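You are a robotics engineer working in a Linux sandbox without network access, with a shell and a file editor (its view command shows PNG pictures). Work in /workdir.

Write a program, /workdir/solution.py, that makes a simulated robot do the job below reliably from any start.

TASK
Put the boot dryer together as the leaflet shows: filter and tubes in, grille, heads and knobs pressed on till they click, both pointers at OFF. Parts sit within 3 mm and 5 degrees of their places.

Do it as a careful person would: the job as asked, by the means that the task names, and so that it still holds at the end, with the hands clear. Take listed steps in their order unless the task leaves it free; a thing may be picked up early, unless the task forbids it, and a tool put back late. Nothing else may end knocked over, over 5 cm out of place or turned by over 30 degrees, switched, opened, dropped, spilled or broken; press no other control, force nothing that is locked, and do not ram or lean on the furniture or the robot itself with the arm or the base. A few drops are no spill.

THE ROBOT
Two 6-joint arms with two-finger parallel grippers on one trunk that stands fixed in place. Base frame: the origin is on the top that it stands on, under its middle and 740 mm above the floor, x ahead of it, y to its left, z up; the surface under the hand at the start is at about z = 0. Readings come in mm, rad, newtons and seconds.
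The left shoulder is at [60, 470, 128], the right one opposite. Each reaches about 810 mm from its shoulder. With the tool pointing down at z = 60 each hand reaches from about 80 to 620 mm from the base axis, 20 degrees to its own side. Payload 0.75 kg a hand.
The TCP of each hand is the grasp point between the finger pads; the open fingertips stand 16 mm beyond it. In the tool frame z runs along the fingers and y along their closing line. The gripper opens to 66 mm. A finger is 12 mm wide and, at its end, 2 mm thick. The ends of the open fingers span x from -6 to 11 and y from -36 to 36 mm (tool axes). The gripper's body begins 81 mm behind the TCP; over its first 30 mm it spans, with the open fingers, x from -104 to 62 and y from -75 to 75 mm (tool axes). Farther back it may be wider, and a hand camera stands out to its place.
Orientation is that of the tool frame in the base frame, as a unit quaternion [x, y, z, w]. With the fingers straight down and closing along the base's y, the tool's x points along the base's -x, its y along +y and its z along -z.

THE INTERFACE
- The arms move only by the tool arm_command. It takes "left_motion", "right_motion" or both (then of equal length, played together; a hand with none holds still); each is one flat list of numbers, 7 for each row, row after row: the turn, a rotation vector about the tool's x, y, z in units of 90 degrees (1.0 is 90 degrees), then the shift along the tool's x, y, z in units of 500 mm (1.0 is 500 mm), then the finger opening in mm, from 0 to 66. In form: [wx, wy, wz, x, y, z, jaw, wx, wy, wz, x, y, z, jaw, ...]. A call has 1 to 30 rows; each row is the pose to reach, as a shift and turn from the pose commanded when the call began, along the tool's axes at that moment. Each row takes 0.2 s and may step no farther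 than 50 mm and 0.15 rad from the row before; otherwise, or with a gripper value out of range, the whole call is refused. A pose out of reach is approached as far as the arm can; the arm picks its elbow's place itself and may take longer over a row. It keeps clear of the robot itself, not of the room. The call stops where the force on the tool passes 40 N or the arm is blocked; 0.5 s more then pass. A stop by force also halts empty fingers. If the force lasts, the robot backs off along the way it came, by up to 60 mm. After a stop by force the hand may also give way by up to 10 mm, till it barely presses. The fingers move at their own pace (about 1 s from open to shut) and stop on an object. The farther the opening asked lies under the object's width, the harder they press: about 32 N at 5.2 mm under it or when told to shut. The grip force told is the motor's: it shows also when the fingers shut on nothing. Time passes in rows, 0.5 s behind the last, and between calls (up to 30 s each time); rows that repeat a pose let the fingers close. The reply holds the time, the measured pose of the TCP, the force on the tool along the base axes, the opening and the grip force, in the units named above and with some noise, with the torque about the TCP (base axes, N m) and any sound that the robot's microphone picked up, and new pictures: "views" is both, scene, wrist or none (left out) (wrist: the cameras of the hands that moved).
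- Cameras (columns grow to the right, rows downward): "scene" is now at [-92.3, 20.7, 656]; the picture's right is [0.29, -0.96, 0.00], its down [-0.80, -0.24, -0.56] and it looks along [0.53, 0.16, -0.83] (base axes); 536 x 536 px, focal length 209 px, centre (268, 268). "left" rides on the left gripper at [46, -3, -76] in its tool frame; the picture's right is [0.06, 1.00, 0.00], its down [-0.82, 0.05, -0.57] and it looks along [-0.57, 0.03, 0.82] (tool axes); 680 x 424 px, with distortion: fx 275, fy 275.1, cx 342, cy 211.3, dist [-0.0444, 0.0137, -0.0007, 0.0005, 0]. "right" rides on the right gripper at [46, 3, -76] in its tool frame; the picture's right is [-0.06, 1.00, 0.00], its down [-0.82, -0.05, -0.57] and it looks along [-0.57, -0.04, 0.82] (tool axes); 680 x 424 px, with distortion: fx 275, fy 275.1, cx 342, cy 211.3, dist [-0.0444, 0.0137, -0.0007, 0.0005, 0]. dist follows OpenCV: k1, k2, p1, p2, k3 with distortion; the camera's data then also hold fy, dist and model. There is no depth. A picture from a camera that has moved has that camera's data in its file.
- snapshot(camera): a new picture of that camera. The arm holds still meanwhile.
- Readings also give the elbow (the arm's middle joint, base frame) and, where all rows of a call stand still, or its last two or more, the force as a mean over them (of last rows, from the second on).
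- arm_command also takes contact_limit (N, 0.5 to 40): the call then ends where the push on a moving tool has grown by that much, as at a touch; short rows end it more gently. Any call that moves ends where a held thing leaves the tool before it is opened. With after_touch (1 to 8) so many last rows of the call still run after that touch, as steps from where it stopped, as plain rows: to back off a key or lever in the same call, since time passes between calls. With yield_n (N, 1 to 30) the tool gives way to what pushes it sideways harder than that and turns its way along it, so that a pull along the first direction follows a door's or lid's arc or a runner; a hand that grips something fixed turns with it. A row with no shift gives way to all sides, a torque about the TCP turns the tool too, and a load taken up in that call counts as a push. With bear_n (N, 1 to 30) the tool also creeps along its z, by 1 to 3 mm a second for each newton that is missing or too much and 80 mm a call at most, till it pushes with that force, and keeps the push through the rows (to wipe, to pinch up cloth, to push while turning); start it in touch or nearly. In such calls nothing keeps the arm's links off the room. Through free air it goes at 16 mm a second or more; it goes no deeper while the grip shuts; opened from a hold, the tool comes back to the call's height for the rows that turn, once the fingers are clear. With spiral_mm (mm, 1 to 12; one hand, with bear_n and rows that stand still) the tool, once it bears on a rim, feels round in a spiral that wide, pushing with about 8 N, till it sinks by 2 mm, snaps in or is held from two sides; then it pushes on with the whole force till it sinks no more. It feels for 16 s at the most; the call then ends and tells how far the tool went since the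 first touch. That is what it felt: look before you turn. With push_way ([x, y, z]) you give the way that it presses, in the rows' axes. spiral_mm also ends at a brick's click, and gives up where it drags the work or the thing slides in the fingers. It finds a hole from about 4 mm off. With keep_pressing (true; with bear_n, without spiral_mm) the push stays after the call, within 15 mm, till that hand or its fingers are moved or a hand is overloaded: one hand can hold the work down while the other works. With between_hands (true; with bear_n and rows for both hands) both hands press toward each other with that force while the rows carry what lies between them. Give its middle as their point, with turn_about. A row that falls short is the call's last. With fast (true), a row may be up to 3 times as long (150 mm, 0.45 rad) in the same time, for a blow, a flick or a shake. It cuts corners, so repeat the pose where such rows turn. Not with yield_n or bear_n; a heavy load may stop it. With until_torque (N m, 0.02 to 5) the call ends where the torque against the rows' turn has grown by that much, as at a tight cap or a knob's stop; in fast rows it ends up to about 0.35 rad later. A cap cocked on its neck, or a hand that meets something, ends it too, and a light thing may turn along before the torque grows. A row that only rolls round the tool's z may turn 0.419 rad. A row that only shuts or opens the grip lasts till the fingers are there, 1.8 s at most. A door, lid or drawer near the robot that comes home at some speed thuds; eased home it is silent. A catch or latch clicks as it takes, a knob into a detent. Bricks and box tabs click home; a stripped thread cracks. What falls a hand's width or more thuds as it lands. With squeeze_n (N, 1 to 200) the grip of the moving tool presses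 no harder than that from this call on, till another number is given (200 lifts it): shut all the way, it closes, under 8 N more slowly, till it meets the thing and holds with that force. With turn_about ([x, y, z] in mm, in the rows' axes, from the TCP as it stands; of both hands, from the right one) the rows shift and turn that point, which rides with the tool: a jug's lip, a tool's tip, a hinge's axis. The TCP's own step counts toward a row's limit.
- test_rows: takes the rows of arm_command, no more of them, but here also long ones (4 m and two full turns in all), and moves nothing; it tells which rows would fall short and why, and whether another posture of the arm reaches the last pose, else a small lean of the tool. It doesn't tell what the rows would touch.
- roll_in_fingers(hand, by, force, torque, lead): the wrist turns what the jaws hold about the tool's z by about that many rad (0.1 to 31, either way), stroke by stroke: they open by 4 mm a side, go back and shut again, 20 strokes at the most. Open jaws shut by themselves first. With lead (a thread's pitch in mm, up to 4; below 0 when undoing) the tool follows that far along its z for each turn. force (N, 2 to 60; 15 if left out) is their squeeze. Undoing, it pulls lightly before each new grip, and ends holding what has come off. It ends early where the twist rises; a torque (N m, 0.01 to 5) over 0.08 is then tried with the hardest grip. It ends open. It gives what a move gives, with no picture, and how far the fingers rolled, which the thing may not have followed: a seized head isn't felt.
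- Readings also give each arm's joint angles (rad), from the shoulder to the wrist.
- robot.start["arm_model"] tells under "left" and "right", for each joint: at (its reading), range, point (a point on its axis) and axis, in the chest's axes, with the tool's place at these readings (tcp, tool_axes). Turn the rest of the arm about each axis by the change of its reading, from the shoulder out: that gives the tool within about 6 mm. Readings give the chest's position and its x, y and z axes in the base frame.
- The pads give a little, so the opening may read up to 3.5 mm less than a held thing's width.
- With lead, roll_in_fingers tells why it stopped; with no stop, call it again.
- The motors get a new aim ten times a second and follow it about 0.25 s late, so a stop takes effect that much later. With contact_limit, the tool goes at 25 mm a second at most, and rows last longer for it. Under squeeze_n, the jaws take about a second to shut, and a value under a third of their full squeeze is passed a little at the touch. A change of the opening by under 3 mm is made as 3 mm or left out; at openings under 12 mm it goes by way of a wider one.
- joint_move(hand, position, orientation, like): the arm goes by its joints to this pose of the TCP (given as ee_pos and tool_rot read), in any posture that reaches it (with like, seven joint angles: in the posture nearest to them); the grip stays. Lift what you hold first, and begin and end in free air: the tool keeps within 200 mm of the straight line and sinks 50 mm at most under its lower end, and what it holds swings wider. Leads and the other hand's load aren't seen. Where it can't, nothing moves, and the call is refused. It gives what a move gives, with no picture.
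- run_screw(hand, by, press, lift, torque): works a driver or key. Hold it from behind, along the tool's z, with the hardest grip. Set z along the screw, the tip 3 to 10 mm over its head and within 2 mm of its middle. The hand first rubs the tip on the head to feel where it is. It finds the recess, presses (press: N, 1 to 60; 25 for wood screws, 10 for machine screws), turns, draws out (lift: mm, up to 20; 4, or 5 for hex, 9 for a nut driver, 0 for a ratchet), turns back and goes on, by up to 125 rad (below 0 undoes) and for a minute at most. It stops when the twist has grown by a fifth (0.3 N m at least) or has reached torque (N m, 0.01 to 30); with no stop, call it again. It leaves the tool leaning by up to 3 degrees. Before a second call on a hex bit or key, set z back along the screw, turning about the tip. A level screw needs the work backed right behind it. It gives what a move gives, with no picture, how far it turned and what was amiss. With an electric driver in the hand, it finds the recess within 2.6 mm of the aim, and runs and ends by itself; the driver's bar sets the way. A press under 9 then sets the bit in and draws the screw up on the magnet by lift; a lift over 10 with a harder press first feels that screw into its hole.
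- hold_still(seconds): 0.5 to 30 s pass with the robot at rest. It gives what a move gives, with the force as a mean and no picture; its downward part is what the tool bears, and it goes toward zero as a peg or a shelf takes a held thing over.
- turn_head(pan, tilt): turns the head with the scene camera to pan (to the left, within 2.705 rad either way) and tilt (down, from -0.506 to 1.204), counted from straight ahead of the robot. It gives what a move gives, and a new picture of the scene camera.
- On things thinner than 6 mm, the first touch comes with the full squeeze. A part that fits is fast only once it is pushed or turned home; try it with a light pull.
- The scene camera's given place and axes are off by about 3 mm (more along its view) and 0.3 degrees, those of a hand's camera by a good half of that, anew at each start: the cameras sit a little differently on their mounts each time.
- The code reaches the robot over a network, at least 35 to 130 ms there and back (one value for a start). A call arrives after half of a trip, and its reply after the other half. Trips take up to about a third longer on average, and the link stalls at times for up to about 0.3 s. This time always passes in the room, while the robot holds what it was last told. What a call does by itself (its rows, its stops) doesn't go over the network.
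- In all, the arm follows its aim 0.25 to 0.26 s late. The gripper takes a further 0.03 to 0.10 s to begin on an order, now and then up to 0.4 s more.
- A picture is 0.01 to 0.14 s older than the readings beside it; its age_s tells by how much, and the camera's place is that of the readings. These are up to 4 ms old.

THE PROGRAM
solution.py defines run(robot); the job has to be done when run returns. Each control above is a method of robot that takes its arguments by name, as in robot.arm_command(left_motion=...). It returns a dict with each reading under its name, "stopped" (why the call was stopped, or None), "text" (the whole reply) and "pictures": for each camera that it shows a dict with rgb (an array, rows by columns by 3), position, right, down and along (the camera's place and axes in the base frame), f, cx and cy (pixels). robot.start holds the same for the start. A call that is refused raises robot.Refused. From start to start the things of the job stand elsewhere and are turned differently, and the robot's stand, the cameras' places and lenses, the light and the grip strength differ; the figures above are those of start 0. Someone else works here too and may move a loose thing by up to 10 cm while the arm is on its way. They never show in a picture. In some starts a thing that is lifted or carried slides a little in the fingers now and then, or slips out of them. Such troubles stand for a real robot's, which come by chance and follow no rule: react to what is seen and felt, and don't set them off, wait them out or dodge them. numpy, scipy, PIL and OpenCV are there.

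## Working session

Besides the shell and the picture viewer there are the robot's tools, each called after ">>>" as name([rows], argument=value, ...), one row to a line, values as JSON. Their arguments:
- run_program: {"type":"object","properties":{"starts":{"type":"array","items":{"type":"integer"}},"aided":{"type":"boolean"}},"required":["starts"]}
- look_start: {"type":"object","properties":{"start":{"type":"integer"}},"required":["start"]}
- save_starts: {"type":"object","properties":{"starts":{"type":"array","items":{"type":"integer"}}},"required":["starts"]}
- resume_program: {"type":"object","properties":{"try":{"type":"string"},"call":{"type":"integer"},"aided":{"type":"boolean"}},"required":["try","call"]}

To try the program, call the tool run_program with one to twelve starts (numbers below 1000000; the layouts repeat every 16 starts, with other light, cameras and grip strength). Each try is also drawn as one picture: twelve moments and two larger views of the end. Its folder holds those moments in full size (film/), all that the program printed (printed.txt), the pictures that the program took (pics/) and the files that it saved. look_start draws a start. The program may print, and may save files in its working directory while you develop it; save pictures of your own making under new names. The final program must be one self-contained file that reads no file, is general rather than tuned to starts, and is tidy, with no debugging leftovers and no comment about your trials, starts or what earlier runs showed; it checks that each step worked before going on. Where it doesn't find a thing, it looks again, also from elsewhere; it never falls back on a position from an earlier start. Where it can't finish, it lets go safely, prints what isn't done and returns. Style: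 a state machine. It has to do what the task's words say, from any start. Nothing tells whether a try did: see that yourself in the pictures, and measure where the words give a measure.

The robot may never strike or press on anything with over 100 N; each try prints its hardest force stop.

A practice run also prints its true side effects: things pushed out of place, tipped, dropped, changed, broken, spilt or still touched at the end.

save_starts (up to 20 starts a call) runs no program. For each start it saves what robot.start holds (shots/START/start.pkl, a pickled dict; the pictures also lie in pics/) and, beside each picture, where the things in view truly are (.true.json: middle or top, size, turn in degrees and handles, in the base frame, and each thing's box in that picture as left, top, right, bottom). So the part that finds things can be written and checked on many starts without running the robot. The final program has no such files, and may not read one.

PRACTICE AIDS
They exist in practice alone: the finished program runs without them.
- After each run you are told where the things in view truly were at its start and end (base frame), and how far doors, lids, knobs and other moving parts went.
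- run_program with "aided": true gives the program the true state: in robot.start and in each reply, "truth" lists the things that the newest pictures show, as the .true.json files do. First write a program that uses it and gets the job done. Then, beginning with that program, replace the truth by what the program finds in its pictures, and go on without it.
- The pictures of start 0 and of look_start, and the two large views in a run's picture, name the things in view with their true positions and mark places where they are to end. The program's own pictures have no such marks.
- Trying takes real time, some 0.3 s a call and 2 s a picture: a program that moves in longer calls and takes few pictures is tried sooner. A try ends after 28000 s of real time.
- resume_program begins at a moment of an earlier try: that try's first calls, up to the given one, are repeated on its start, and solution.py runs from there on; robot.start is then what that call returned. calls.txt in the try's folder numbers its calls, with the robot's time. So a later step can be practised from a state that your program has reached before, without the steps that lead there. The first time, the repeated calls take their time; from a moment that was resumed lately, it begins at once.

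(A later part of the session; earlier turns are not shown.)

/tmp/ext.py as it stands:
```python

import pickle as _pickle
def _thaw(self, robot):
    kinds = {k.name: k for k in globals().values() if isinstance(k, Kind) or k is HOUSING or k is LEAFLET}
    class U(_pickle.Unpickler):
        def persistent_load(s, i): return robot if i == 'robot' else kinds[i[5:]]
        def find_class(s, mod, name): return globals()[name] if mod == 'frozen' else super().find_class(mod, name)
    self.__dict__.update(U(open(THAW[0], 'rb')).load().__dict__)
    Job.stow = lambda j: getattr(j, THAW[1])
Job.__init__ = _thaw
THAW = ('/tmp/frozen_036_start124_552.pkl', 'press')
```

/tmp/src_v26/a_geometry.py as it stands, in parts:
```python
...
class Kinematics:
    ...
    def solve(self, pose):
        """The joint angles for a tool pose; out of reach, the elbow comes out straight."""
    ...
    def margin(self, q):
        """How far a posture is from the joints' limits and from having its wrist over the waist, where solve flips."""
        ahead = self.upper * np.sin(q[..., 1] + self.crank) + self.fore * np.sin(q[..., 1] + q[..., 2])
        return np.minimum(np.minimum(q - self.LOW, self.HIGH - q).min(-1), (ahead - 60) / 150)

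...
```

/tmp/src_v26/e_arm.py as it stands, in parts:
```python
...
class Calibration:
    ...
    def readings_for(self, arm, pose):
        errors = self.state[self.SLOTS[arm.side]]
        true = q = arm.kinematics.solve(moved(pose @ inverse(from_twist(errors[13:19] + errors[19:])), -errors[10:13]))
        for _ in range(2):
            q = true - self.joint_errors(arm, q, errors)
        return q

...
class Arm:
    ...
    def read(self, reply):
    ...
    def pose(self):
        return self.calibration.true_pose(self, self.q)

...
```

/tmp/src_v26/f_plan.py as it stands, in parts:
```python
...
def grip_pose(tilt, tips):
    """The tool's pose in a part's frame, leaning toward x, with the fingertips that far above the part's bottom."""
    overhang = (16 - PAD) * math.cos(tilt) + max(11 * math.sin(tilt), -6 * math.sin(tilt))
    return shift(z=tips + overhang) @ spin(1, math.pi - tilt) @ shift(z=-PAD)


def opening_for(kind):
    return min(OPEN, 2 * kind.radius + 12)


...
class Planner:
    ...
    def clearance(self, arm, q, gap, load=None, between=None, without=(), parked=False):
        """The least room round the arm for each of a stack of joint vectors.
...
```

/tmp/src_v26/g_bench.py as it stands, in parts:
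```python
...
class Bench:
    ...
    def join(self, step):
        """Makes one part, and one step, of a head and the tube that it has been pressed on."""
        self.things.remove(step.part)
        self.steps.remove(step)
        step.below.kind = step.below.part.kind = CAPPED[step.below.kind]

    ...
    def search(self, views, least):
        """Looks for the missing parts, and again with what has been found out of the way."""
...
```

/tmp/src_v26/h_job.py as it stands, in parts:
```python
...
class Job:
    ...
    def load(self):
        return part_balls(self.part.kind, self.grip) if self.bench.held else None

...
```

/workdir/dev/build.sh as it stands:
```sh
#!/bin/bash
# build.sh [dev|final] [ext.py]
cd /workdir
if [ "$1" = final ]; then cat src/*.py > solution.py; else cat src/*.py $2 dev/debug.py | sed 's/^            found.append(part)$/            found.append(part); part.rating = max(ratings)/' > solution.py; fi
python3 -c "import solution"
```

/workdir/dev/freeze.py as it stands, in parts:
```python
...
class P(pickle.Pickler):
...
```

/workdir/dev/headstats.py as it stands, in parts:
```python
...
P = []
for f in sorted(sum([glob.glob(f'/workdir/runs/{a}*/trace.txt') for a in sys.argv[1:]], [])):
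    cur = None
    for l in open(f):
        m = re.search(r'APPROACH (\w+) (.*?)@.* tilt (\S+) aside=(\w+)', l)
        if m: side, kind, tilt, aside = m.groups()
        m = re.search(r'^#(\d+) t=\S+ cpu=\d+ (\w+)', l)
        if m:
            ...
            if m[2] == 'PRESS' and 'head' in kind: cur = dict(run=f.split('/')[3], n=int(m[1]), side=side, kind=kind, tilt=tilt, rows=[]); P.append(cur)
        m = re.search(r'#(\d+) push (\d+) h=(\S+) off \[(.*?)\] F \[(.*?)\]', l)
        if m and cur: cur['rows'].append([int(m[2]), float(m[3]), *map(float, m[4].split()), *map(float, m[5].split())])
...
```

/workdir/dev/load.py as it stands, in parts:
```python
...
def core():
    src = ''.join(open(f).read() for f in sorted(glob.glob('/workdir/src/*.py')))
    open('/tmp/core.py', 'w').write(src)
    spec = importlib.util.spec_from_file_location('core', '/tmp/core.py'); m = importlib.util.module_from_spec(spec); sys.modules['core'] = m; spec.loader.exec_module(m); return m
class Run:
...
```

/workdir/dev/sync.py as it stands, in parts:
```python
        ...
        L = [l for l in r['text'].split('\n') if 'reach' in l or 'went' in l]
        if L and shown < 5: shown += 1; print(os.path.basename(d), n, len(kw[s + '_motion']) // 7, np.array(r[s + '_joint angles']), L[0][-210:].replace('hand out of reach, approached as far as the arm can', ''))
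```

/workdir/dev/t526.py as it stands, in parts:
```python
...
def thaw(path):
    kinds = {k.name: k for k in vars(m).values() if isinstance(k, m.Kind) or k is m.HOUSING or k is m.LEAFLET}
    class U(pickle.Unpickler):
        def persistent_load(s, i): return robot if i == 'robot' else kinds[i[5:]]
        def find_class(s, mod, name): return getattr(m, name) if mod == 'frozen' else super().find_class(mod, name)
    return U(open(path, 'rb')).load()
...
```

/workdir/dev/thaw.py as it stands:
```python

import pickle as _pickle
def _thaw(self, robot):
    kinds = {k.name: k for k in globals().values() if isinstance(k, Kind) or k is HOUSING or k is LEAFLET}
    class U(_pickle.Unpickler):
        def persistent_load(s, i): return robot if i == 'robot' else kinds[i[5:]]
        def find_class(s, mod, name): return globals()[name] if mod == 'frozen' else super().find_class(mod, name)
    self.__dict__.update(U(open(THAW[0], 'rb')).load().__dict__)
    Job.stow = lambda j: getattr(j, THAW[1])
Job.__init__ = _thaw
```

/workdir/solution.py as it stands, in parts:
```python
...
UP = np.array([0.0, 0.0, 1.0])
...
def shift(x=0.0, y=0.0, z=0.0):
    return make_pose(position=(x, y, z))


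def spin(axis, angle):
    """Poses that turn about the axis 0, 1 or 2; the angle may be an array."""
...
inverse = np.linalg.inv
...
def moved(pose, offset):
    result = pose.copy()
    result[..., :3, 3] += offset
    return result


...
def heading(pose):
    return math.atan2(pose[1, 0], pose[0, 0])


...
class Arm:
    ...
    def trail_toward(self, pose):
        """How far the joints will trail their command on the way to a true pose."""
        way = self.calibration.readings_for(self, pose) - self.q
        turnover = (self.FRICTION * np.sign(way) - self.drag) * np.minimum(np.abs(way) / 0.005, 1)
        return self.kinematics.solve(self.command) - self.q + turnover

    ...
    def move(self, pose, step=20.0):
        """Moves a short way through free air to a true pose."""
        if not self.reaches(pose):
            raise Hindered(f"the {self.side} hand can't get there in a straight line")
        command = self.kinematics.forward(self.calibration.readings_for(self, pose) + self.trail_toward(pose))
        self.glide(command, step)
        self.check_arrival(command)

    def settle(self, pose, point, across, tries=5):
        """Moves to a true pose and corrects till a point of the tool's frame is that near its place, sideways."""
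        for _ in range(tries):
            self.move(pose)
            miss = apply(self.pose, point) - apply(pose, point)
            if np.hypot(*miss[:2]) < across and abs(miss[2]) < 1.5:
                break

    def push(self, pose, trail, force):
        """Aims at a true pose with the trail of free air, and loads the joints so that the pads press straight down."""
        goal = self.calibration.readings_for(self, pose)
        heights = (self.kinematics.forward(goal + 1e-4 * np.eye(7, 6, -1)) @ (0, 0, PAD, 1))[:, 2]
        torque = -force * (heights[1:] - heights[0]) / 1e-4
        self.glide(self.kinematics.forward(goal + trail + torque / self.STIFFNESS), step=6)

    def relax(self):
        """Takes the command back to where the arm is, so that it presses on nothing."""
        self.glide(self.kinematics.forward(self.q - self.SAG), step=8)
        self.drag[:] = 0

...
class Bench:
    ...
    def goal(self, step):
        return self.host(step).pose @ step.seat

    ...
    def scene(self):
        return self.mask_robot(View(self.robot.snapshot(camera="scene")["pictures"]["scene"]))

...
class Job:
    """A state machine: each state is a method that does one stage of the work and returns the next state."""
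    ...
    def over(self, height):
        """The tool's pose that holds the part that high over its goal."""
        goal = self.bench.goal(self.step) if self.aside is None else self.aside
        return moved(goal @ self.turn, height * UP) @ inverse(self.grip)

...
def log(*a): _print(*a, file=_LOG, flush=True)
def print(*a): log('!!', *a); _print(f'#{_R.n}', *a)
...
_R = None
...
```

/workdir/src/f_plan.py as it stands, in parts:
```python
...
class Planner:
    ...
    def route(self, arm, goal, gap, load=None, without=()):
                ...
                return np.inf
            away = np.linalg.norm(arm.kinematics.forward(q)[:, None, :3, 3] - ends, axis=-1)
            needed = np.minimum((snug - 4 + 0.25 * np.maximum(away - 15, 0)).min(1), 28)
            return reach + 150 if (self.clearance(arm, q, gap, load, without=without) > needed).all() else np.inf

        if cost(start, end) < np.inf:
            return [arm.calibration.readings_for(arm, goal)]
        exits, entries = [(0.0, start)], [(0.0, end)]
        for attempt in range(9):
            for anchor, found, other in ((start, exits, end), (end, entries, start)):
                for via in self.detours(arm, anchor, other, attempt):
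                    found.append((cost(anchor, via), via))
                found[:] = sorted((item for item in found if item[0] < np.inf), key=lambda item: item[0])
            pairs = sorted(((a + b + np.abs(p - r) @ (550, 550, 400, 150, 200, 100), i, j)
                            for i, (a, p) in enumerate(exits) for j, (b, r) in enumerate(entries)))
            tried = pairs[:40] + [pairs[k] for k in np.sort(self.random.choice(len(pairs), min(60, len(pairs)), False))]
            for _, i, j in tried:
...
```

```bash
cd /workdir && python3 dev/freeze.py 071_start543 485 press && cp /tmp/frozen_071_start543_485.pkl dev/ && python3 - <<'EOF'
import sys; sys.path.insert(0,'dev')
from load import *
R = Run('032_start69'); print(R.log[400][2]['truth'][:3])
EOF
(echo "THAW = ('/workdir/dev/frozen_071_start543_485.pkl', 'resumed')"; cat dev/thaw.py; cat <<'EOF'
def _tubes():
    return np.array([[*o['centre'], o['yaw'], o['tilt']] for o in sorted((o for o in _R.truth if 'tube' in o['name'] or 'base' in o['name']), key=lambda o: (o['name'], o['centre'][1]))], float)
def resumed(j):
    a = j.arm; rng = np.random.default_rng(SEED); turn = spin(2, heading(j.turn)); entry = j.step.entry
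    j.bench.scene(); before = _tubes(); log('TUBES', before)
    for trial in range(TRIALS):
        r = OFFS[trial % len(OFFS)]; th = rng.uniform(0, 2 * math.pi)
        j.turn = shift(r * math.cos(th), r * math.sin(th)) @ turn
        a.move(j.over(entry + 8)); a.settle(j.over(entry + 3), j.grip[:3, 3], 0.8, tries=2)
        trail = a.trail_toward(moved(a.pose, -10 * UP)); rows = []; force = 0; h = 20
        for k in range(7):
            a.push(j.over(max(h - 4, 8)), trail, force)
            rel = inverse(j.bench.goal(j.step)) @ a.pose @ j.grip
            force = force + 3.5 if h - rel[2, 3] < 0.8 else force; h = rel[2, 3]
            rows.append((round(np.hypot(*rel[:2, 3]), 1), round(h, 1)))
            if h < 10.5 or force > 11: break
        mid = _tubes()
        a.relax(); a.move(moved(a.pose, 8 * UP), step=4); a.move(j.over(entry + 12), step=6)
        now = _tubes()
        if now.shape != before.shape: log('GONE'); break
        log('TRIAL', trial, r, [tuple(map(float, x)) for x in rows], 'down', np.abs(mid - before).max(1), 'up', np.abs(now - mid).max(1))
        if np.abs(now - before)[:, :3].max() > 8: log('JUMPED', now); break
        before = now
Job.resumed = resumed
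SEED, TRIALS, OFFS = 1, 90, (0, 4.5, 6)
EOF
) > dev/extJ.py; dev/build.sh dev dev/extJ.py
```

```text
[{'name': 'dryer base', 'centre': [407.0, 2.0, 44.0], 'size': [320.0, 180.0, 88.0], 'yaw': 92.0, 'tilt': 0, 'foot_top_z': [0.0, 88.0]}, {'name': 'boot tube', 'centre': [217.0, 364.0, 83.0], 'size': [40.0, 40.0, 165.0], 'yaw': 97.0, 'tilt': 0, 'foot_top_z': [0.0, 165.0]}, {'name': 'boot tube', 'centre': [406.0, 273.0, 83.0], 'size': [40.0, 40.0, 165.0], 'yaw': 121.0, 'tilt': 0, 'foot_top_z': [0.0, 165.0]}]
```

>>> resume_program(try="071_start543", call=485, aided=true)

```text
start 543: the program ran to its end; ended at 772 s after 14 calls; force stops 0; side effects: dry glove head0 is still touched; picture: runs/072_start543/film.png
truly, at the start (base frame, mm): dryer base middle [412.0, 18.0, 44.0], turned -90.0 degrees; air filter middle [317.0, 239.0, 11.0], turned -54.0 degrees; boot tube middle [469.0, 414.0, 83.0], turned -72.0 degrees; boot tube middle [470.0, 285.0, 83.0], turned 84.0 degrees; glove tube middle [310.0, 327.0, 55.0], turned 49.0 degrees; glove tube middle [408.0, 250.0, 55.0], turned -84.0 degrees; filter grille middle [261.0, 33.0, 14.0], turned -78.0 degrees; heat knob middle [122.0, 28.0, 11.0], turned 43.0 degrees; timer knob middle [187.0, -72.0, 11.0], turned 17.0 degrees; boot head middle [201.0, 144.0, 25.0], turned -74.0 degrees; boot head middle [73.0, 276.0, 25.0], turned -114.0 degrees; glove head middle [79.0, -169.0, 23.0], turned 164.0 degrees; glove head middle [263.0, -63.0, 23.0], turned -139.0 degrees; leaflet middle [652.0, 142.0, 133.0], turned -87.0 degrees
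truly, at the end (base frame, mm): dryer base middle [412.0, 18.0, 44.0], turned -90.0 degrees; air filter middle [376.0, 18.0, 77.0], turned 168.0 degrees; boot tube middle [456.0, -43.0, 149.0], turned -174.0 degrees; boot tube middle [457.0, 77.0, 149.0], turned 62.0 degrees; glove tube middle [417.0, 141.0, 121.0], turned 37.0 degrees; glove tube middle [416.0, -107.0, 146.0], turned -155.0 degrees; filter grille middle [376.0, 18.0, 80.0], turned -85.0 degrees; heat knob middle [366.0, 86.0, 77.0], turned -89.0 degrees; timer knob middle [366.0, -50.0, 77.0], turned -91.0 degrees; boot head middle [201.0, 144.0, 25.0], turned -74.0 degrees; boot head middle [73.0, 276.0, 25.0], turned -114.0 degrees; glove head middle [415.0, -107.0, 217.0], turned 120.0 degrees; glove head middle [263.0, -63.0, 23.0], turned -139.0 degrees; leaflet middle [652.0, 142.0, 133.0], turned -87.0 degrees
#14 Not done: glove head, glove head, boot head, boot head
calls 14 cpu 1
```

```bash
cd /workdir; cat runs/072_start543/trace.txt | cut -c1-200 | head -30
```

```text
TUBES [[ 456.  -43.  149. -174.    0.]
 [ 457.   77.  149.   62.    0.]
 [ 412.   18.   44.  -90.    0.]
 [ 416. -106.  121. -155.    0.]
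 [ 417.  141.  121.   37.    0.]]
   settled [-0.6 -0.1  1.1] [ 0.2 -0.1  0.4] #4
   #5 push 0 h=18.9 off [-0.6 -0.5] F [3.3 4.3 1.7] gap 40.3
   #6 push 0 h=18.0 off [-0.1  0.1] F [4.5 4.3 2.3] gap 40.3
   #7 push 0 h=18.0 off [-0.2 -0. ] F [5.3 4.6 2.9] gap 40.3
   #8 push 4 h=17.5 off [-0. -0.] F [1.4 1.9 0.6] gap 40.3
   #9 push 7 h=15.9 off [-0.7 -0.7] F [1.4 1.8 2.6] gap 40.3
   #10 push 7 h=12.3 off [-0.5 -0.8] F [2.7 2.4 1.5] gap 40.3
   #11 push 7 h=7.6 off [ 0.1 -0.4] F [5.4 4.2 7.9] gap 40.3
TRIAL 0 0 [(0.8, 18.9), (0.1, 18.0), (0.2, 18.0), (0.0, 17.5), (1.0, 15.9), (0.9, 12.3), (0.4, 7.6)] down [0. 0. 0. 1. 0.] up [ 0.  0.  0. 25.  0.]
JUMPED [[ 456.  -43.  149. -174.    0.]
 [ 457.   77.  149.   62.    0.]
 [ 412.   18.   44.  -90.    0.]
 [ 416. -107.  146. -155.    1.]
 [ 417.  141.  121.   37.    0.]]
!! Not done: glove head, glove head, boot head, boot head
```

```bash
cd /workdir && python3 - <<'EOF'
s = open('dev/extJ.py').read()
s = s.replace("max(h - 4, 8)", "max(h - 3, 13)").replace("force = force + 3.5 if h - rel[2, 3] < 0.8 else force;", "force = force + 3 if h - rel[2, 3] < 0.8 else max(0, force - 1.5 * (h - rel[2, 3]));").replace("h < 10.5", "h < 14").replace("range(7)", "range(9)")
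open('dev/extJ.py', 'w').write(s)
EOF
dev/build.sh dev dev/extJ.py
```

```text
(no output)
```

>>> resume_program(try="071_start543", call=485, aided=true)

```text
start 543: the program ran to its end; ended at 916 s after 149 calls; force stops 0; side effects: dry glove head0 is still touched; dry glove tube1 does not stay where it was left; picture: runs/073_start543/film.png
truly, at the start (base frame, mm): dryer base middle [412.0, 18.0, 44.0], turned -90.0 degrees; air filter middle [317.0, 239.0, 11.0], turned -54.0 degrees; boot tube middle [469.0, 414.0, 83.0], turned -72.0 degrees; boot tube middle [470.0, 285.0, 83.0], turned 84.0 degrees; glove tube middle [310.0, 327.0, 55.0], turned 49.0 degrees; glove tube middle [408.0, 250.0, 55.0], turned -84.0 degrees; filter grille middle [261.0, 33.0, 14.0], turned -78.0 degrees; heat knob middle [122.0, 28.0, 11.0], turned 43.0 degrees; timer knob middle [187.0, -72.0, 11.0], turned 17.0 degrees; boot head middle [201.0, 144.0, 25.0], turned -74.0 degrees; boot head middle [73.0, 276.0, 25.0], turned -114.0 degrees; glove head middle [79.0, -169.0, 23.0], turned 164.0 degrees; glove head middle [263.0, -63.0, 23.0], turned -139.0 degrees; leaflet middle [652.0, 142.0, 133.0], turned -87.0 degrees
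truly, at the end (base frame, mm): dryer base middle [412.0, 18.0, 44.0], turned -90.0 degrees; air filter middle [376.0, 18.0, 77.0], turned 168.0 degrees; boot tube middle [456.0, -43.0, 149.0], turned -174.0 degrees; boot tube middle [457.0, 77.0, 149.0], turned 62.0 degrees; glove tube middle [417.0, 141.0, 121.0], turned 36.0 degrees; glove tube middle [416.0, -106.0, 139.0], turned -156.0 degrees; filter grille middle [376.0, 18.0, 80.0], turned -85.0 degrees; heat knob middle [366.0, 86.0, 77.0], turned -89.0 degrees; timer knob middle [366.0, -50.0, 77.0], turned -91.0 degrees; boot head middle [201.0, 144.0, 25.0], turned -74.0 degrees; boot head middle [73.0, 276.0, 25.0], turned -114.0 degrees; glove head middle [416.0, -106.0, 213.0], turned 120.0 degrees; glove head middle [263.0, -63.0, 23.0], turned -139.0 degrees; leaflet middle [652.0, 142.0, 133.0], turned -87.0 degrees
#149 Not done: glove head, glove head, boot head, boot head
calls 149 cpu 1
```

```bash
cd /workdir && grep -A6 "JUMPED" runs/073_start543/trace.txt; grep "TRIAL\|heard\|!!\|GONE" runs/073_start543/trace.txt | sed -E 's/\[\(.*(\([^(]*\), \([^(]*\))\]/\1/' | cut -c1-130 | head -100
```

```text
JUMPED [[ 456.  -43.  149. -174.    0.]
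 [ 457.   77.  149.   62.    0.]
 [ 412.   18.   44.  -90.    0.]
 [ 416. -106.  139. -156.    0.]
 [ 417.  141.  121.   36.    0.]]
!! Not done: glove head, glove head, boot head, boot head
TRIAL 0 0 (1.9, 14.4), (1.7, 12.2) down [0. 0. 0. 1. 0.] up [0. 0. 0. 1. 0.]
TRIAL 1 4.5 (5.0, 15.2), (5.1, 15.1) down [0. 0. 0. 0. 0.] up [0. 0. 0. 0. 0.]
TRIAL 2 6 (5.6, 14.8), (5.8, 14.6) down [0. 0. 0. 1. 0.] up [0. 0. 0. 1. 0.]
TRIAL 3 0 (0.6, 17.2), (1.1, 13.9) down [0. 0. 0. 0. 0.] up [0. 0. 0. 0. 0.]
TRIAL 4 4.5 (4.8, 14.1), (4.6, 14.1) down [0. 0. 0. 0. 0.] up [0. 0. 0. 0. 1.]
TRIAL 5 6 (4.1, 14.7), (4.4, 14.5) down [0. 0. 0. 0. 0.] up [0. 0. 0. 0. 0.]
TRIAL 6 0 (0.3, 15.4), (2.2, 12.7) down [0. 0. 0. 0. 0.] up [0. 0. 0. 0. 0.]
TRIAL 7 4.5 (4.3, 14.7), (2.3, 14.6) down [0. 0. 0. 1. 0.] up [0. 0. 0. 1. 0.]
TRIAL 8 6 (5.4, 14.9), (5.3, 15.3) down [0. 0. 0. 1. 0.] up [0. 0. 0. 1. 0.]
TRIAL 9 0 (1.7, 14.6), (0.5, 12.2) down [0. 0. 0. 0. 0.] up [0. 0. 0. 0. 0.]
TRIAL 10 4.5 (6.1, 15.2), (6.3, 15.2) down [0. 0. 0. 0. 0.] up [0. 0. 0. 1. 0.]
TRIAL 11 6 (5.6, 14.5), (5.6, 14.5) down [0. 0. 0. 1. 0.] up [0. 0. 0. 0. 0.]
TRIAL 12 0 [(0.7, 14.6), (0.4, 10.1)] down [0. 0. 0. 0. 0.] up [ 0.  0.  0. 18.  0.]
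!! Not done: glove head, glove head, boot head, boot head
```

```bash
cd /workdir && cat > dev/entry.py <<'EOF'
import sys, re, glob, os, numpy as np
sys.path.insert(0, '/workdir/dev')
from load import *
m = core()
rows = []
for f in sorted(sum([glob.glob(f'/workdir/runs/{a}*/trace.txt') for a in sys.argv[1:]], [])):
    log = pickle.load(open(f.replace('trace.txt', 'log.pkl'), 'rb'))[0]
    if len(log) < 400 or 'left_joint angles' not in log[0][2]: continue
    cur = None
    for l in open(f):
        x = re.search(r'APPROACH (\w+) (.*?)@.* tilt (\S+) aside=(\w+)', l)
        if x: side, kind, tilt, aside = x.groups()
        x = re.search(r'settled \[(.*?)\]', l)
        if x: miss = [float(v) for v in x[1].split()]
        x = re.search(r'^#(\d+) t=\S+ cpu=\d+ (\w+)', l)
        if x:
            cur = None
            if x[2] == 'ALIGN': a0 = int(x[1])
            if x[2] == 'PRESS':
                n = int(x[1]); q = np.array([log[k][2][side + '_joint angles'] for k in range(a0 + 4, n + 1)])
                z = np.array([log[k][2][side + '_ee_pos'][2] for k in range(a0 + 4, n + 1)])
                cur = dict(run=f.split('/')[3], n=n, side=side, kind=kind, tries=n - a0 - 4, miss=miss, z=z, q=q, rows=[]); rows.append(cur)
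        x = re.search(r'#(\d+) push (\d+) h=(\S+) off \[(.*?)\] F \[(.*?)\]', l)
        if x and cur: cur['rows'].append([int(x[2]), float(x[3]), *map(float, x[4].split()), *map(float, x[5].split())])
pickle.dump(rows, open('/tmp/entry.pkl', 'wb'))
EOF
python3 dev/entry.py 039 043 044 045 046 047 056 066 067 071; cat > /tmp/e2.py <<'EOF'
import pickle, numpy as np
np.set_printoptions(precision=1, suppress=True, linewidth=200)
R = [r for r in pickle.load(open('/tmp/entry.pkl', 'rb')) if 'head' in r['kind'] and len(r['rows']) > 1]
for r in R:
    a = np.array(r['rows']); off = np.hypot(a[:, 2], a[:, 3]); k = np.argmax(a[:, 1] < 14)
    r['e'] = off[max(k - 1, 0):k + 1].max(); r['k'] = k; r['up'] = (np.diff(r['z'])[-1] > 0.2); r['anyup'] = (np.diff(r['z']) > 0.5).any(); r['f'] = a[:k + 1, 0].max()
def st(name, S): print(name, len(S), np.percentile([r['e'] for r in S], [50, 90, 99]) if S else '', 'share>3:', round(np.mean([r['e'] > 3 for r in S]), 2) if S else '')
for t in range(1, 6): st(f'tries {t}', [r for r in R if r['tries'] == t])
st('up', [r for r in R if r['up']]); st('not up', [r for r in R if not r['up']]); st('never up', [r for r in R if not r['anyup']])
for k in range(0, 7): st(f'pushes to enter {k + 1}', [r for r in R if r['k'] == k])
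for lo, hi in ((-9, -1.5), (-1.5, 0), (0, 1.5), (1.5, 9)): st(f'miss z {lo} {hi}', [r for r in R if lo <= r['miss'][2] < hi])
for lo, hi in ((0, .8), (.8, 1.5), (1.5, 9)): st(f'miss xy {lo} {hi}', [r for r in R if lo <= np.hypot(*r['miss'][:2]) < hi])
for r in sorted(R, key=lambda r: -r['e'])[:12]: print(r['run'], r['n'], r['miss'], r['z'] - r['z'][-1] + r['miss'][2], '|', ' '.join(f'{x[0]}:{x[1]:.0f}/{np.hypot(x[2], x[3]):.1f}' for x in r['rows'][:r['k'] + 2]))
EOF
python3 /tmp/e2.py
```

```text
tries 1 188 [0.9 2.4 4.7] share>3: 0.06
tries 2 94 [1.1 2.2 4.9] share>3: 0.06
tries 3 50 [1.1 2.3 3.9] share>3: 0.08
tries 4 37 [1.2 2.2 3.7] share>3: 0.03
tries 5 106 [1.3 2.7 4.5] share>3: 0.06
up 105 [1.4 3.3 4.8] share>3: 0.1
not up 370 [1.  2.2 4.6] share>3: 0.05
never up 293 [1.  2.3 4.8] share>3: 0.05
pushes to enter 1 114 [0.7 1.4 2. ] share>3: 0.0
pushes to enter 2 249 [1. 2. 3.] share>3: 0.01
pushes to enter 3 53 [1.1 2.1 2.8] share>3: 0.02
pushes to enter 4 28 [2.3 4.4 6. ] share>3: 0.32
pushes to enter 5 11 [2.7 4.3 4.6] share>3: 0.45
pushes to enter 6 14 [3.9 4.8 5. ] share>3: 0.71
pushes to enter 7 3 [3.  4.1 4.4] share>3: 0.33
miss z -9 -1.5 15 [0.9 1.5 2. ] share>3: 0.0
miss z -1.5 0 195 [1.1 2.2 4.3] share>3: 0.05
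miss z 0 1.5 240 [1.  2.6 5. ] share>3: 0.07
miss z 1.5 9 25 [1.4 3.3 4.4] share>3: 0.12
miss xy 0 0.8 392 [1.  2.4 4.6] share>3: 0.06
miss xy 0.8 1.5 68 [1.  2.3 3.4] share>3: 0.01
miss xy 1.5 9 15 [1.5 4.3 4.8] share>3: 0.27
066_start493 579 [-0.1, -0.7, 0.9] [3.4 0.4 0.9] | 0:20/1.4 4:19/2.6 7:19/4.6 10:10/6.0 2:12/3.6
067_start506 533 [0.0, 0.0, 0.2] [2.8 0.2] | 0:18/1.7 4:18/3.3 7:17/4.8 6:14/5.8 3:15/4.7
039_start141 498 [0.2, 0.7, 1.1] [2.3 1.1] | 0:19/0.4 0:17/0.9 0:17/1.4 4:16/3.6 2:16/4.5 6:11/5.0 1:12/3.3
056_start467 528 [1.1, 1.3, 1.4] [ 2.9  0.8  1.7  2.9 -0.   1.4] | 0:20/0.3 4:17/2.8 0:18/2.8 4:16/3.6 2:16/3.8 5:13/4.9 3:13/4.1
044_start407 407 [-0.6, -0.4, -1.2] [ 2.5  0.7 -1.2] | 0:17/1.2 4:15/2.4 2:15/3.3 5:11/4.8 1:11/4.9
071_start533 575 [-0.3, -0.1, 0.5] [3.5 0.5] | 0:19/1.3 4:17/2.4 2:17/3.4 5:17/3.9 9:13/4.6 5:13/3.9
067_start505 507 [-0.5, 0.3, -0.2] [ 3.6 -0.2] | 0:17/0.9 0:17/1.5 4:16/2.4 2:18/3.9 6:15/4.9 3:16/3.9 6:17/3.1 10:10/4.6 4:12/2.1
071_start543 485 [-0.0, 0.3, 2.1] [-1.6 -2.5 -2.4  2.1  2.3  2.1] | 0:21/0.5 4:18/1.6 1:18/3.1 4:16/3.8 2:15/4.5 6:10/4.5 0:10/1.0
067_start512 547 [-0.2, -1.7, 1.4] [ 3.2  2.1 -2.2 -0.1  2.7  1.4] | 0:20/2.2 4:17/2.0 0:17/2.2 4:15/3.8 1:15/3.7 5:14/4.4 8:10/4.3 4:11/2.9
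039_start144 606 [-0.4, -0.7, -0.9] [ 2.   1.7 -3.2 -3.9 -0.9] | 0:17/0.9 4:16/1.2 2:16/2.4 6:15/3.4 9:12/4.3 6:12/5.0
046_start443 663 [-0.4, -0.6, 1.1] [ 2.5 -0.3 -0.1  1.1] | 0:19/1.1 0:17/2.1 0:17/2.9 4:12/4.2 0:14/2.1
056_start463 663 [-0.7, -0.0, -0.1] [ 2.1 -1.6 -0.1] | 0:18/0.7 0:17/0.6 4:15/0.8 1:15/1.5 5:15/2.7 8:12/4.2 5:11/4.3
```

```bash
cd /workdir && cat > /tmp/e3.py <<'EOF'
import sys; sys.path.insert(0,'dev')
from load import *
np.set_printoptions(precision=0, suppress=True, linewidth=200)
for run, n, side, k in (('066_start493', 579, 'right', 5), ('067_start506', 533, 'left', 5), ('039_start141', 498, 'right', 7), ('056_start467', 528, 'left', 7), ('071_start543', 485, 'right', 7), ('067_start505', 507, 'right', 9)):
    log = pickle.load(open(f'runs/{run}/log.pkl', 'rb'))[0]
    q = np.array([log[i][2][side + '_joint angles'] for i in range(n - 2, n + k + 1)])
    print(run, q[0].round(2).tolist()); d = 1000 * np.diff(q, axis=0)
    for j, name in ((0, 'waist'), (1, 'shoulder'), (3, 'elbow'), (5, 'wrist')): print('  ', name.ljust(9), d[:2, j], d[2:, j])
R = pickle.load(open('/tmp/entry.pkl', 'rb'))
E = {'air filter': 12, 'filter grille': 12, 'heat knob': 15, 'timer knob': 15, 'glove tube': 22, 'boot tube': 22, 'glove head': 15.6, 'boot head': 15.8}
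np.set_printoptions(precision=1)
for kind, e in E.items():
    S = [np.array(r['rows']) for r in R if r['kind'] == kind and r['rows']]
    stuck = [a[-1, 1] - e for a in S if a[-1, 1] > e - 4]
    offs = [np.hypot(*a[max(np.argmax(a[:, 1] < e - 1.5) - 1, 0):np.argmax(a[:, 1] < e - 1.5) + 1, 2:4].T).max() for a in S]
    print(kind, len(S), 'stuck', np.sort(stuck), 'entry offset', np.percentile(offs, [50, 90, 99]))
EOF
python3 /tmp/e3.py
```

```text
066_start493 [0.81, 0.43, 0.0, 0.96, -0.05, 1.13, 0.01]
   waist     [0. 0.] [ 0.  2.  0.  0. -2.]
   shoulder  [-1.  0.] [ 0.  0.  0. 10.  0.]
   elbow     [13. -2.] [0. 0. 0. 2. 3.]
   wrist     [-2. -2.] [  5.   2.   5.   4. -24.]Traceback (most recent call last):
  File "/tmp/e3.py", line 6, in <module>
    q = np.array([log[i][2][side + '_joint angles'] for i in range(n - 2, n + k + 1)])
                  ~~~~~~~~~^^^^^^^^^^^^^^^^^^^^^^^^
KeyError: 'left_joint angles'
```

```bash
cd /workdir && sed -i "s/range(n - 2, n + k + 1)\])/range(n - 2, n + k + 1) if 'clock' in log[i][2]])/" /tmp/e3.py && python3 /tmp/e3.py | tail -n +6
```

```text
067_start506 [0.92, 0.36, 0.0, 1.01, 0.0, 1.19, -0.04]
   waist     [ 0. -2.] [-2.  0. -1.  0.]
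   shoulder  [-10.  -2.] [0. 2. 8. 0.]
   elbow     [31.  2.] [ 0.  0. -5. -2.]
   wrist     [-33.   5.] [  6.   1.   7. -10.]
039_start141 [0.76, 0.34, 0.0, 1.2, -0.02, 1.27, -0.03]
   waist     [-1.  0.] [0. 0. 0. 0. 0. 1.]
   shoulder  [-2.  0.] [0. 0. 0. 2. 9. 0.]
   elbow     [9. 1.] [ 4.  1.  2.  0.  0. -2.]
   wrist     [-16.   0.] [ -1.   0.   5.   0.   0. -12.]
056_start467 [0.77, 0.28, 0.0, 1.14, -0.04, 1.21, 0.02]
   waist     [-5.  2.] [ 1.  2.  0.  0. -3.  0.  0.]
   shoulder  [0. 3.] [0. 0. 0. 0. 0. 0. 0.]
   elbow     [ 12. -12.] [0. 7. 0. 5. 0. 7. 2.]
   wrist     [-21.  20.] [ 0.  5. -9. -5.  0. -2. -5.]
071_start543 [0.79, 0.44, 0.0, 1.01, 0.03, 1.56, 0.05]
   waist     [0. 0.] [ 0.  0.  0.  0.  0. -5.  3.]
   shoulder  [0. 0.] [ 0.  0.  0.  5.  0. 10.  2.]
   elbow     [0. 0.] [ 0.  9.  0.  0.  0. -2.  0.]
   wrist     [ 0. -4.] [  2.  -2.   4.  -4.   0.   0. -16.]
067_start505 [0.85, 0.4, 0.0, 1.01, -0.07, 1.05, 0.08]
   waist     [0. 0.] [ 0. -2.  0.  0. -2.  0.  0.  0.]
   shoulder  [-3.  0.] [ 0. -2.  0.  9.  0.  1.  4.  0.]
   elbow     [18.  5.] [ 2.  0. -6. -8.  0.  0.  7.  1.]
   wrist     [-14.  -1.] [ -2.   9.   5.  10. -10.  -4.   6. -16.]
air filter 123 stuck [-3.5 -3.4 -3.4 -3.4 -3.2 -3.1 -2.9 -2.7 -2.6 -0.8] entry offset [1.  1.6 2.3]
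filter grille 124 stuck [-1.2  0.1  0.1  0.2] entry offset [0.9 1.6 2.8]
heat knob 128 stuck [-3.9 -3.6 -3.1 -2.4 -0.7] entry offset [1.  1.9 2.8]
timer knob 127 stuck [-3.5 -3.3 -3.2 -3.  -2.6 -1.4 -1. ] entry offset [1.  1.9 2.9]
glove tube 265 stuck [-3.2 -0.6 -0.5 -0.4 -0.3 -0.2 -0.2 -0.1 -0.1  0.   0.   0.1  0.1  0.2  0.2  0.3  0.3  0.4  0.5  0.6  0.7  0.8  0.9] entry offset [1.2 2.  3.4]
boot tube 267 stuck [-1.9 -1.1 -0.8 -0.8 -0.4 -0.4 -0.3 -0.2 -0.1 -0.1 -0.1 -0.1 -0.1 -0.1  0.   0.1  0.2  0.2  0.3  0.3  0.3  0.3  0.5  0.8  0.9  1.   1.1] entry offset [1.1 2.3 4. ]
glove head 240 stuck [-1.4] entry offset [1.  2.2 4.3]
boot head 235 stuck [] entry offset [1.  2.5 4.8]
```

```bash
cd /workdir && python3 dev/freeze.py 071_start543 540 choose && cat > /tmp/g.py <<'EOF'
import sys; sys.path.insert(0,'dev')
from t526 import *
j = thaw('/tmp/frozen_071_start543_540.pkl'); P = j.planner
print('leaflet', j.bench.leaflet.pose[:3,3], m.heading(j.bench.leaflet.pose)/m.DEG, 'dryer', j.bench.dryer.pose[:3,3])
for part in j.bench.loose:
    if not part.kind.tube: continue
    print(part.kind.name, part.pose[:3,3], part.pose[:3,2])
    out = []
    for arm in j.arms:
      for tips in np.arange(25, part.kind.height - 15, 10):
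        for tilt in np.arange(-170, 171, 10):
            tools = m.spin(2, np.arange(0, 360, 6) * m.DEG) @ m.grip_pose(tilt * m.DEG, tips)
            poses = part.pose @ tools
            ok = (np.abs(poses[:, 2, 1]) < 0.45) & (poses[:, 2, 2] < -0.2)
            if not ok.any(): continue
            poses = poses[ok]
            tr = np.stack([poses @ m.shift(z=-70), poses @ m.shift(z=-30), poses, m.moved(poses, (0, 0, 45))], 1)
            q = arm.kinematics.solve(tr); mg = arm.margin(q).min(1)
            room = P.clearance(arm, q.reshape(-1, 6), m.opening_for(part.kind), parked=True, between=part).reshape(len(q), -1).min(1)
            for k in range(len(q)): out.append((min(room[k], 200 * (mg[k] + .06)), arm.side, tips, tilt, round(room[k], 1), round(mg[k], 2), poses[k, :3, 2].round(2), poses[k, 2, 1].round(2)))
    for o in sorted(out, key=lambda o: -o[0])[:5]: print('   ', o[1:])
EOF
python3 /tmp/g.py 2>&1 | sed 's/np.float64//g; s/np.int64//g'
```

```text
Traceback (most recent call last):
  File "/tmp/g.py", line 3, in <module>
    j = thaw('/tmp/frozen_071_start543_540.pkl'); P = j.planner
  File "/workdir/dev/t526.py", line 17, in thaw
    return U(open(path, 'rb')).load()
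           ~~~~~~~~~~~~~~~~~~~~~~~~^^
  File "/workdir/dev/t526.py", line 15, in persistent_load
    def persistent_load(s, i): return robot if i == 'robot' else kinds[i[5:]]
                                                                 ~~~~~^^^^^^^
KeyError: 'glove tube with its head'
```

```bash
cd /workdir && sed -i 's/for k in vars(m).values() if/for k in [*vars(m).values(), *m.CAPPED.values()] if/' dev/t526.py && sed -i 's/for k in globals().values() if/for k in [*globals().values(), *CAPPED.values()] if/' dev/thaw.py && python3 /tmp/g.py 2>&1 | sed 's/np.float64//g; s/np.int64//g'
```

```text
leaflet [574.7  138.25   0.  ] -85.04000000000006 dryer [420.66  21.65   0.03]
boot tube [-34.44 -93.45  20.  ] [0.99 0.14 0.  ]
    ('right', (125), (90), (16.0), (0.67), array([ 0.,  0., -1.]), (0.0))
    ('right', (145), (-90), (16.0), (0.67), array([-0., -0., -1.]), (0.0))
    ('left', (125), (90), (16.0), (0.35), array([ 0.,  0., -1.]), (0.0))
    ('left', (145), (90), (16.0), (0.35), array([ 0.,  0., -1.]), (0.0))
    ('right', (135), (90), (16.0), (0.67), array([ 0.,  0., -1.]), (0.0))
boot tube [555.25  70.52  20.  ] [-0.23  0.97  0.  ]
    ('left', (145), (80), (15.2), (0.52), array([ 0.04, -0.17, -0.98]), (0.0))
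    ('left', (145), (70), (14.7), (0.58), array([ 0.08, -0.33, -0.94]), (0.0))
    ('left', (135), (70), (14.7), (0.56), array([ 0.08, -0.33, -0.94]), (0.0))
    ('left', (135), (60), (14.4), (0.54), array([ 0.11, -0.49, -0.87]), (0.0))
    ('left', (145), (60), (14.4), (0.54), array([ 0.11, -0.49, -0.87]), (0.0))
glove tube [549.02 -16.78  15.5 ] [-0.21  0.98  0.  ]
    ('left', (35), (-50), (-14.1), (-0.0), array([-0.17, -0.69, -0.7 ]), (-0.41))
    ('left', (25), (-50), (-14.5), (0.04), array([-0.09, -0.68, -0.73]), (-0.31))
    ('left', (35), (-50), (-15.1), (0.09), array([-0.09, -0.68, -0.73]), (-0.31))
    ('left', (45), (-50), (-15.1), (0.05), array([-0.17, -0.69, -0.7 ]), (-0.41))
    ('left', (55), (-50), (-15.8), (0.09), array([-0.17, -0.69, -0.7 ]), (-0.41))
```

```bash
cd /workdir && python3 - <<'EOF'
import sys; sys.path.insert(0,'dev'); from sub import sub
sub('h_', '''        It takes the push off again and gives the height that was reached. On the rim of the entry, the push stays
        light. A tube leans with whatever pushes it, so over one the hand steers against its own drift.
        """
        arm, force, steering = self.arm, 0.0, np.zeros(3)
''', '''        It takes the push off again and gives the height that was reached. Above the entry only friction holds the
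        hand up, so there just the lagging joints are urged on; on the entry's rim, the push stays light. A tube leans
        with whatever pushes it, so over one the hand steers against its own drift.
        """
        arm, force, urges, steering = self.arm, 0.0, 0, np.zeros(3)
''')
sub('h_', '''            force = force + 3.5 if before - height < 0.8 else max(0.0, force - (before - height))
''', '''            if before - height > 0.8:
                force = max(0.0, force - (before - height))
            elif height > entry + 1.3 and urges < 4:
                urges += 1
                trail[1:3] += np.clip(self.calibration.readings_for(arm, pose) - arm.q, -0.006, 0.006)[1:3]
            else:
                force += 3.5
''')
EOF
python3 dev/freeze.py 066_start493 579 press; python3 dev/freeze.py 067_start506 533 press; python3 dev/freeze.py 071_start533 575 press; python3 dev/freeze.py 067_start505 507 press; python3 dev/freeze.py 067_start512 547 press
cp /tmp/frozen_066_start493_579.pkl /tmp/frozen_067_start506_533.pkl /tmp/frozen_071_start533_575.pkl /tmp/frozen_067_start505_507.pkl /tmp/frozen_067_start512_547.pkl dev/
cat > dev/mkext.sh <<'EOF'
#!/bin/bash
# mkext.sh RUN_CALL STATE : dev build that thaws at that state and stops at the next survey
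cd /workdir
(echo "THAW = ('/workdir/dev/frozen_$1.pkl', '$2')"; cat dev/thaw.py; echo "Job.survey = lambda j: None") > /tmp/ext_tmp.py
dev/build.sh dev /tmp/ext_tmp.py
EOF
chmod +x dev/mkext.sh; dev/mkext.sh 071_start543_485 press
```

```text
(no output)
```

>>> resume_program(try="071_start543", call=485)

```text
start 543: the program ran to its end; ended at 782 s after 23 calls; force stops 0; side effects: none; picture: runs/074_start543/film.png
truly, at the start (base frame, mm): dryer base middle [412.0, 18.0, 44.0], turned -90.0 degrees; air filter middle [317.0, 239.0, 11.0], turned -54.0 degrees; boot tube middle [469.0, 414.0, 83.0], turned -72.0 degrees; boot tube middle [470.0, 285.0, 83.0], turned 84.0 degrees; glove tube middle [310.0, 327.0, 55.0], turned 49.0 degrees; glove tube middle [408.0, 250.0, 55.0], turned -84.0 degrees; filter grille middle [261.0, 33.0, 14.0], turned -78.0 degrees; heat knob middle [122.0, 28.0, 11.0], turned 43.0 degrees; timer knob middle [187.0, -72.0, 11.0], turned 17.0 degrees; boot head middle [201.0, 144.0, 25.0], turned -74.0 degrees; boot head middle [73.0, 276.0, 25.0], turned -114.0 degrees; glove head middle [79.0, -169.0, 23.0], turned 164.0 degrees; glove head middle [263.0, -63.0, 23.0], turned -139.0 degrees; leaflet middle [652.0, 142.0, 133.0], turned -87.0 degrees
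truly, at the end (base frame, mm): dryer base middle [412.0, 18.0, 44.0], turned -90.0 degrees; air filter middle [376.0, 18.0, 77.0], turned 168.0 degrees; boot tube middle [456.0, -43.0, 149.0], turned -174.0 degrees; boot tube middle [457.0, 77.0, 149.0], turned 62.0 degrees; glove tube middle [417.0, 141.0, 121.0], turned 37.0 degrees; glove tube middle [416.0, -106.0, 121.0], turned -155.0 degrees; filter grille middle [376.0, 18.0, 80.0], turned -85.0 degrees; heat knob middle [366.0, 86.0, 77.0], turned -89.0 degrees; timer knob middle [366.0, -50.0, 77.0], turned -91.0 degrees; boot head middle [201.0, 144.0, 25.0], turned -74.0 degrees; boot head middle [73.0, 276.0, 25.0], turned -114.0 degrees; glove head middle [417.0, -106.0, 184.0], turned 121.0 degrees; glove head middle [263.0, -63.0, 23.0], turned -139.0 degrees; leaflet middle [652.0, 142.0, 133.0], turned -87.0 degrees
#23 Not done: glove head, boot head, boot head
calls 23 cpu 1
```

```bash
cd /workdir && grep "push\|heard" runs/074_start543/trace.txt | cut -c1-100; dev/mkext.sh 066_start493_579 press
```

```text
   #1 push 0 h=20.7 off [-0.5 -0.2] F [-2.1 -1.6 -1.1] gap 40.3
   #2 push 0 h=16.2 off [-1.7 -0.9] F [-1.5 -0.8  0.1] gap 40.3
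   #3 push 0 h=14.6 off [-2.2 -0.9] F [2.4 1.3 1.9] gap 40.3
   #4 push 0 h=14.3 off [-2.7 -1. ] F [0.6 0.6 1.6] gap 40.3
   #5 push 4 h=9.8 off [-3.1 -1.6] F [-2.1 -3.   0. ] gap 40.3
   #6 push 0 h=9.6 off [-1.7 -0.4] F [1.2 1.7 3.6] gap 40.3
   #7 push 4 h=8.2 off [-1.4 -0.8] F [-0.4  0.2  4.2] gap 40.3
   #8 push 2 h=8.1 off [-0.9 -0.7] F [2.  1.8 6.2] gap 40.3
   #9 push 6 h=4.9 off [-0.5 -0.7] F [4.6 3.5 8.2] gap 40.3
   #10 push 2 h=3.9 off [-0.3 -0.5] F [ 4.2  2.8 10.2] gap 40.3
   #11 push 1 h=3.9 off [ 0.1 -0.4] F [4.4 4.  8.8] gap 40.3
   #12 push 5 h=3.7 off [ 0.4 -0.3] F [ 5.3  5.  12.2] gap 40.3
   #13 push 8 h=3.4 off [ 0.5 -0.4] F [ 4.2  4.4 12.5] gap 40.3
   #14 push 12 h=2.8 off [ 0.7 -0.8] F [ 2.3  2.4 14. ] gap 40.3
   #15 push 15 h=-0.1 off [ 0.9 -0.9] F [ 3.2  4.6 14.5] gap 40.3
   #16 t=774.0 arm_command {} | heard: snap
   #16 push 13 h=-0.8 off [ 0.9 -1.3] F [ 5.3  4.4 16.8] gap 40.3
```

>>> resume_program(try="066_start493", call=579)

```text
start 493: the program ran to its end; ended at 836 s after 27 calls; force stops 0; side effects: none; picture: runs/075_start493/film.png
truly, at the start (base frame, mm): dryer base middle [431.0, 14.0, 44.0], turned -89.0 degrees; air filter middle [199.0, 273.0, 11.0], turned -50.0 degrees; boot tube middle [429.0, 462.0, 83.0], turned -173.0 degrees; boot tube middle [422.0, 335.0, 83.0], turned -27.0 degrees; glove tube middle [291.0, 298.0, 55.0], turned -25.0 degrees; glove tube middle [455.0, 231.0, 55.0], turned -130.0 degrees; filter grille middle [181.0, 90.0, 14.0], turned -15.0 degrees; heat knob middle [216.0, -137.0, 11.0], turned 64.0 degrees; timer knob middle [285.0, -102.0, 11.0], turned -114.0 degrees; boot head middle [283.0, 102.0, 25.0], turned 77.0 degrees; boot head middle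 [221.0, 374.0, 25.0], turned -83.0 degrees; glove head middle [227.0, -246.0, 23.0], turned -126.0 degrees; glove head middle [285.0, -19.0, 23.0], turned -126.0 degrees; leaflet middle [664.0, -4.0, 133.0], turned -90.0 degrees
truly, at the end (base frame, mm): dryer base middle [431.0, 14.0, 44.0], turned -89.0 degrees; boot tube middle [478.0, -44.0, 149.0], turned 85.0 degrees; boot tube middle [475.0, 75.0, 149.0], turned -45.0 degrees; glove tube middle [439.0, -110.0, 121.0], turned -144.0 degrees; glove tube middle [434.0, 138.0, 121.0], turned 118.0 degrees; filter grille middle [395.0, 14.0, 80.0], turned -31.0 degrees; heat knob middle [384.0, 81.0, 77.0], turned -86.0 degrees; timer knob middle [387.0, -55.0, 77.0], turned -89.0 degrees; boot head middle [478.0, -44.0, 240.0], turned 72.0 degrees; boot head middle [221.0, 374.0, 25.0], turned -83.0 degrees; glove head middle [439.0, -109.0, 183.0], turned -95.0 degrees; glove head middle [434.0, 138.0, 183.0], turned -142.0 degrees; leaflet middle [664.0, -4.0, 133.0], turned -90.0 degrees
#27 Not done: boot head
calls 27 cpu 1
```

```bash
cd /workdir && show() { grep "push\|heard" $1 | sed -E 's/.*push ([0-9]+) h=(\S+) off \[ *(\S+) +([^] ]+) *\].*/\1:\2(\3,\4)/; s/.*heard: //' | tr '\n' ' '; echo; }; sed -n '/^#579 .*PRESS/,/STROKE/p' runs/066_start493/trace.txt > /tmp/o.txt; show /tmp/o.txt; show runs/075_start493/trace.txt; dev/mkext.sh 067_start506_533 press
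```

```text
0:19.7(-0.6,-1.3) 4:19.3(-2.4,-1.1) 7:18.6(-4.1,-2.1) 10:10.4(-5.3,-2.9) 2:11.8(-3.5,-0.7) 6:9.9(-3.5,-0.6) 4:9.8(-2.6,0.4) 7:7.1(-3.8,-0.3) 5:6.8(-4.6,-0.7) 8:6.7(-4.9,-0.3) 12:5.8(-5.1,-0.4) 11:5.8(-4.8,0.1) 14:4.9(-5.,0.1) 13:4.7(-4.9,0.5) 17:4.5(-4.6,0.9) 20:3.8(-5.3,0.5) snap 24:-0.2(-5.8,0.6) 
0:19.5(-0.9,-1.1) 0:20.0(-0.9,-1.2) 0:18.2(-2.,-2.) 0:16.7(-2.2,-2.6) 0:16.8(-2.6,-2.6) 4:15.4(-4.,-3.5) 2:13.5(-4.3,-3.6) 0:15.1(-3.3,-2.7) 4:14.7(-3.4,-2.8) 7:9.3(-4.3,-2.9) 2:9.4(-2.3,-0.4) 5:8.0(-2.1,0.2) 4:7.8(-2.,0.7) 7:5.7(-3.,0.3) 5:5.7(-3.4,0.4) 9:5.3(-3.8,0.5) 12:4.4(-4.4,0.2) 11:4.2(-4.9,0.) 15:4.0(-5.5,-0.2) snap 18:0.1(-6.3,-0.8) 
```

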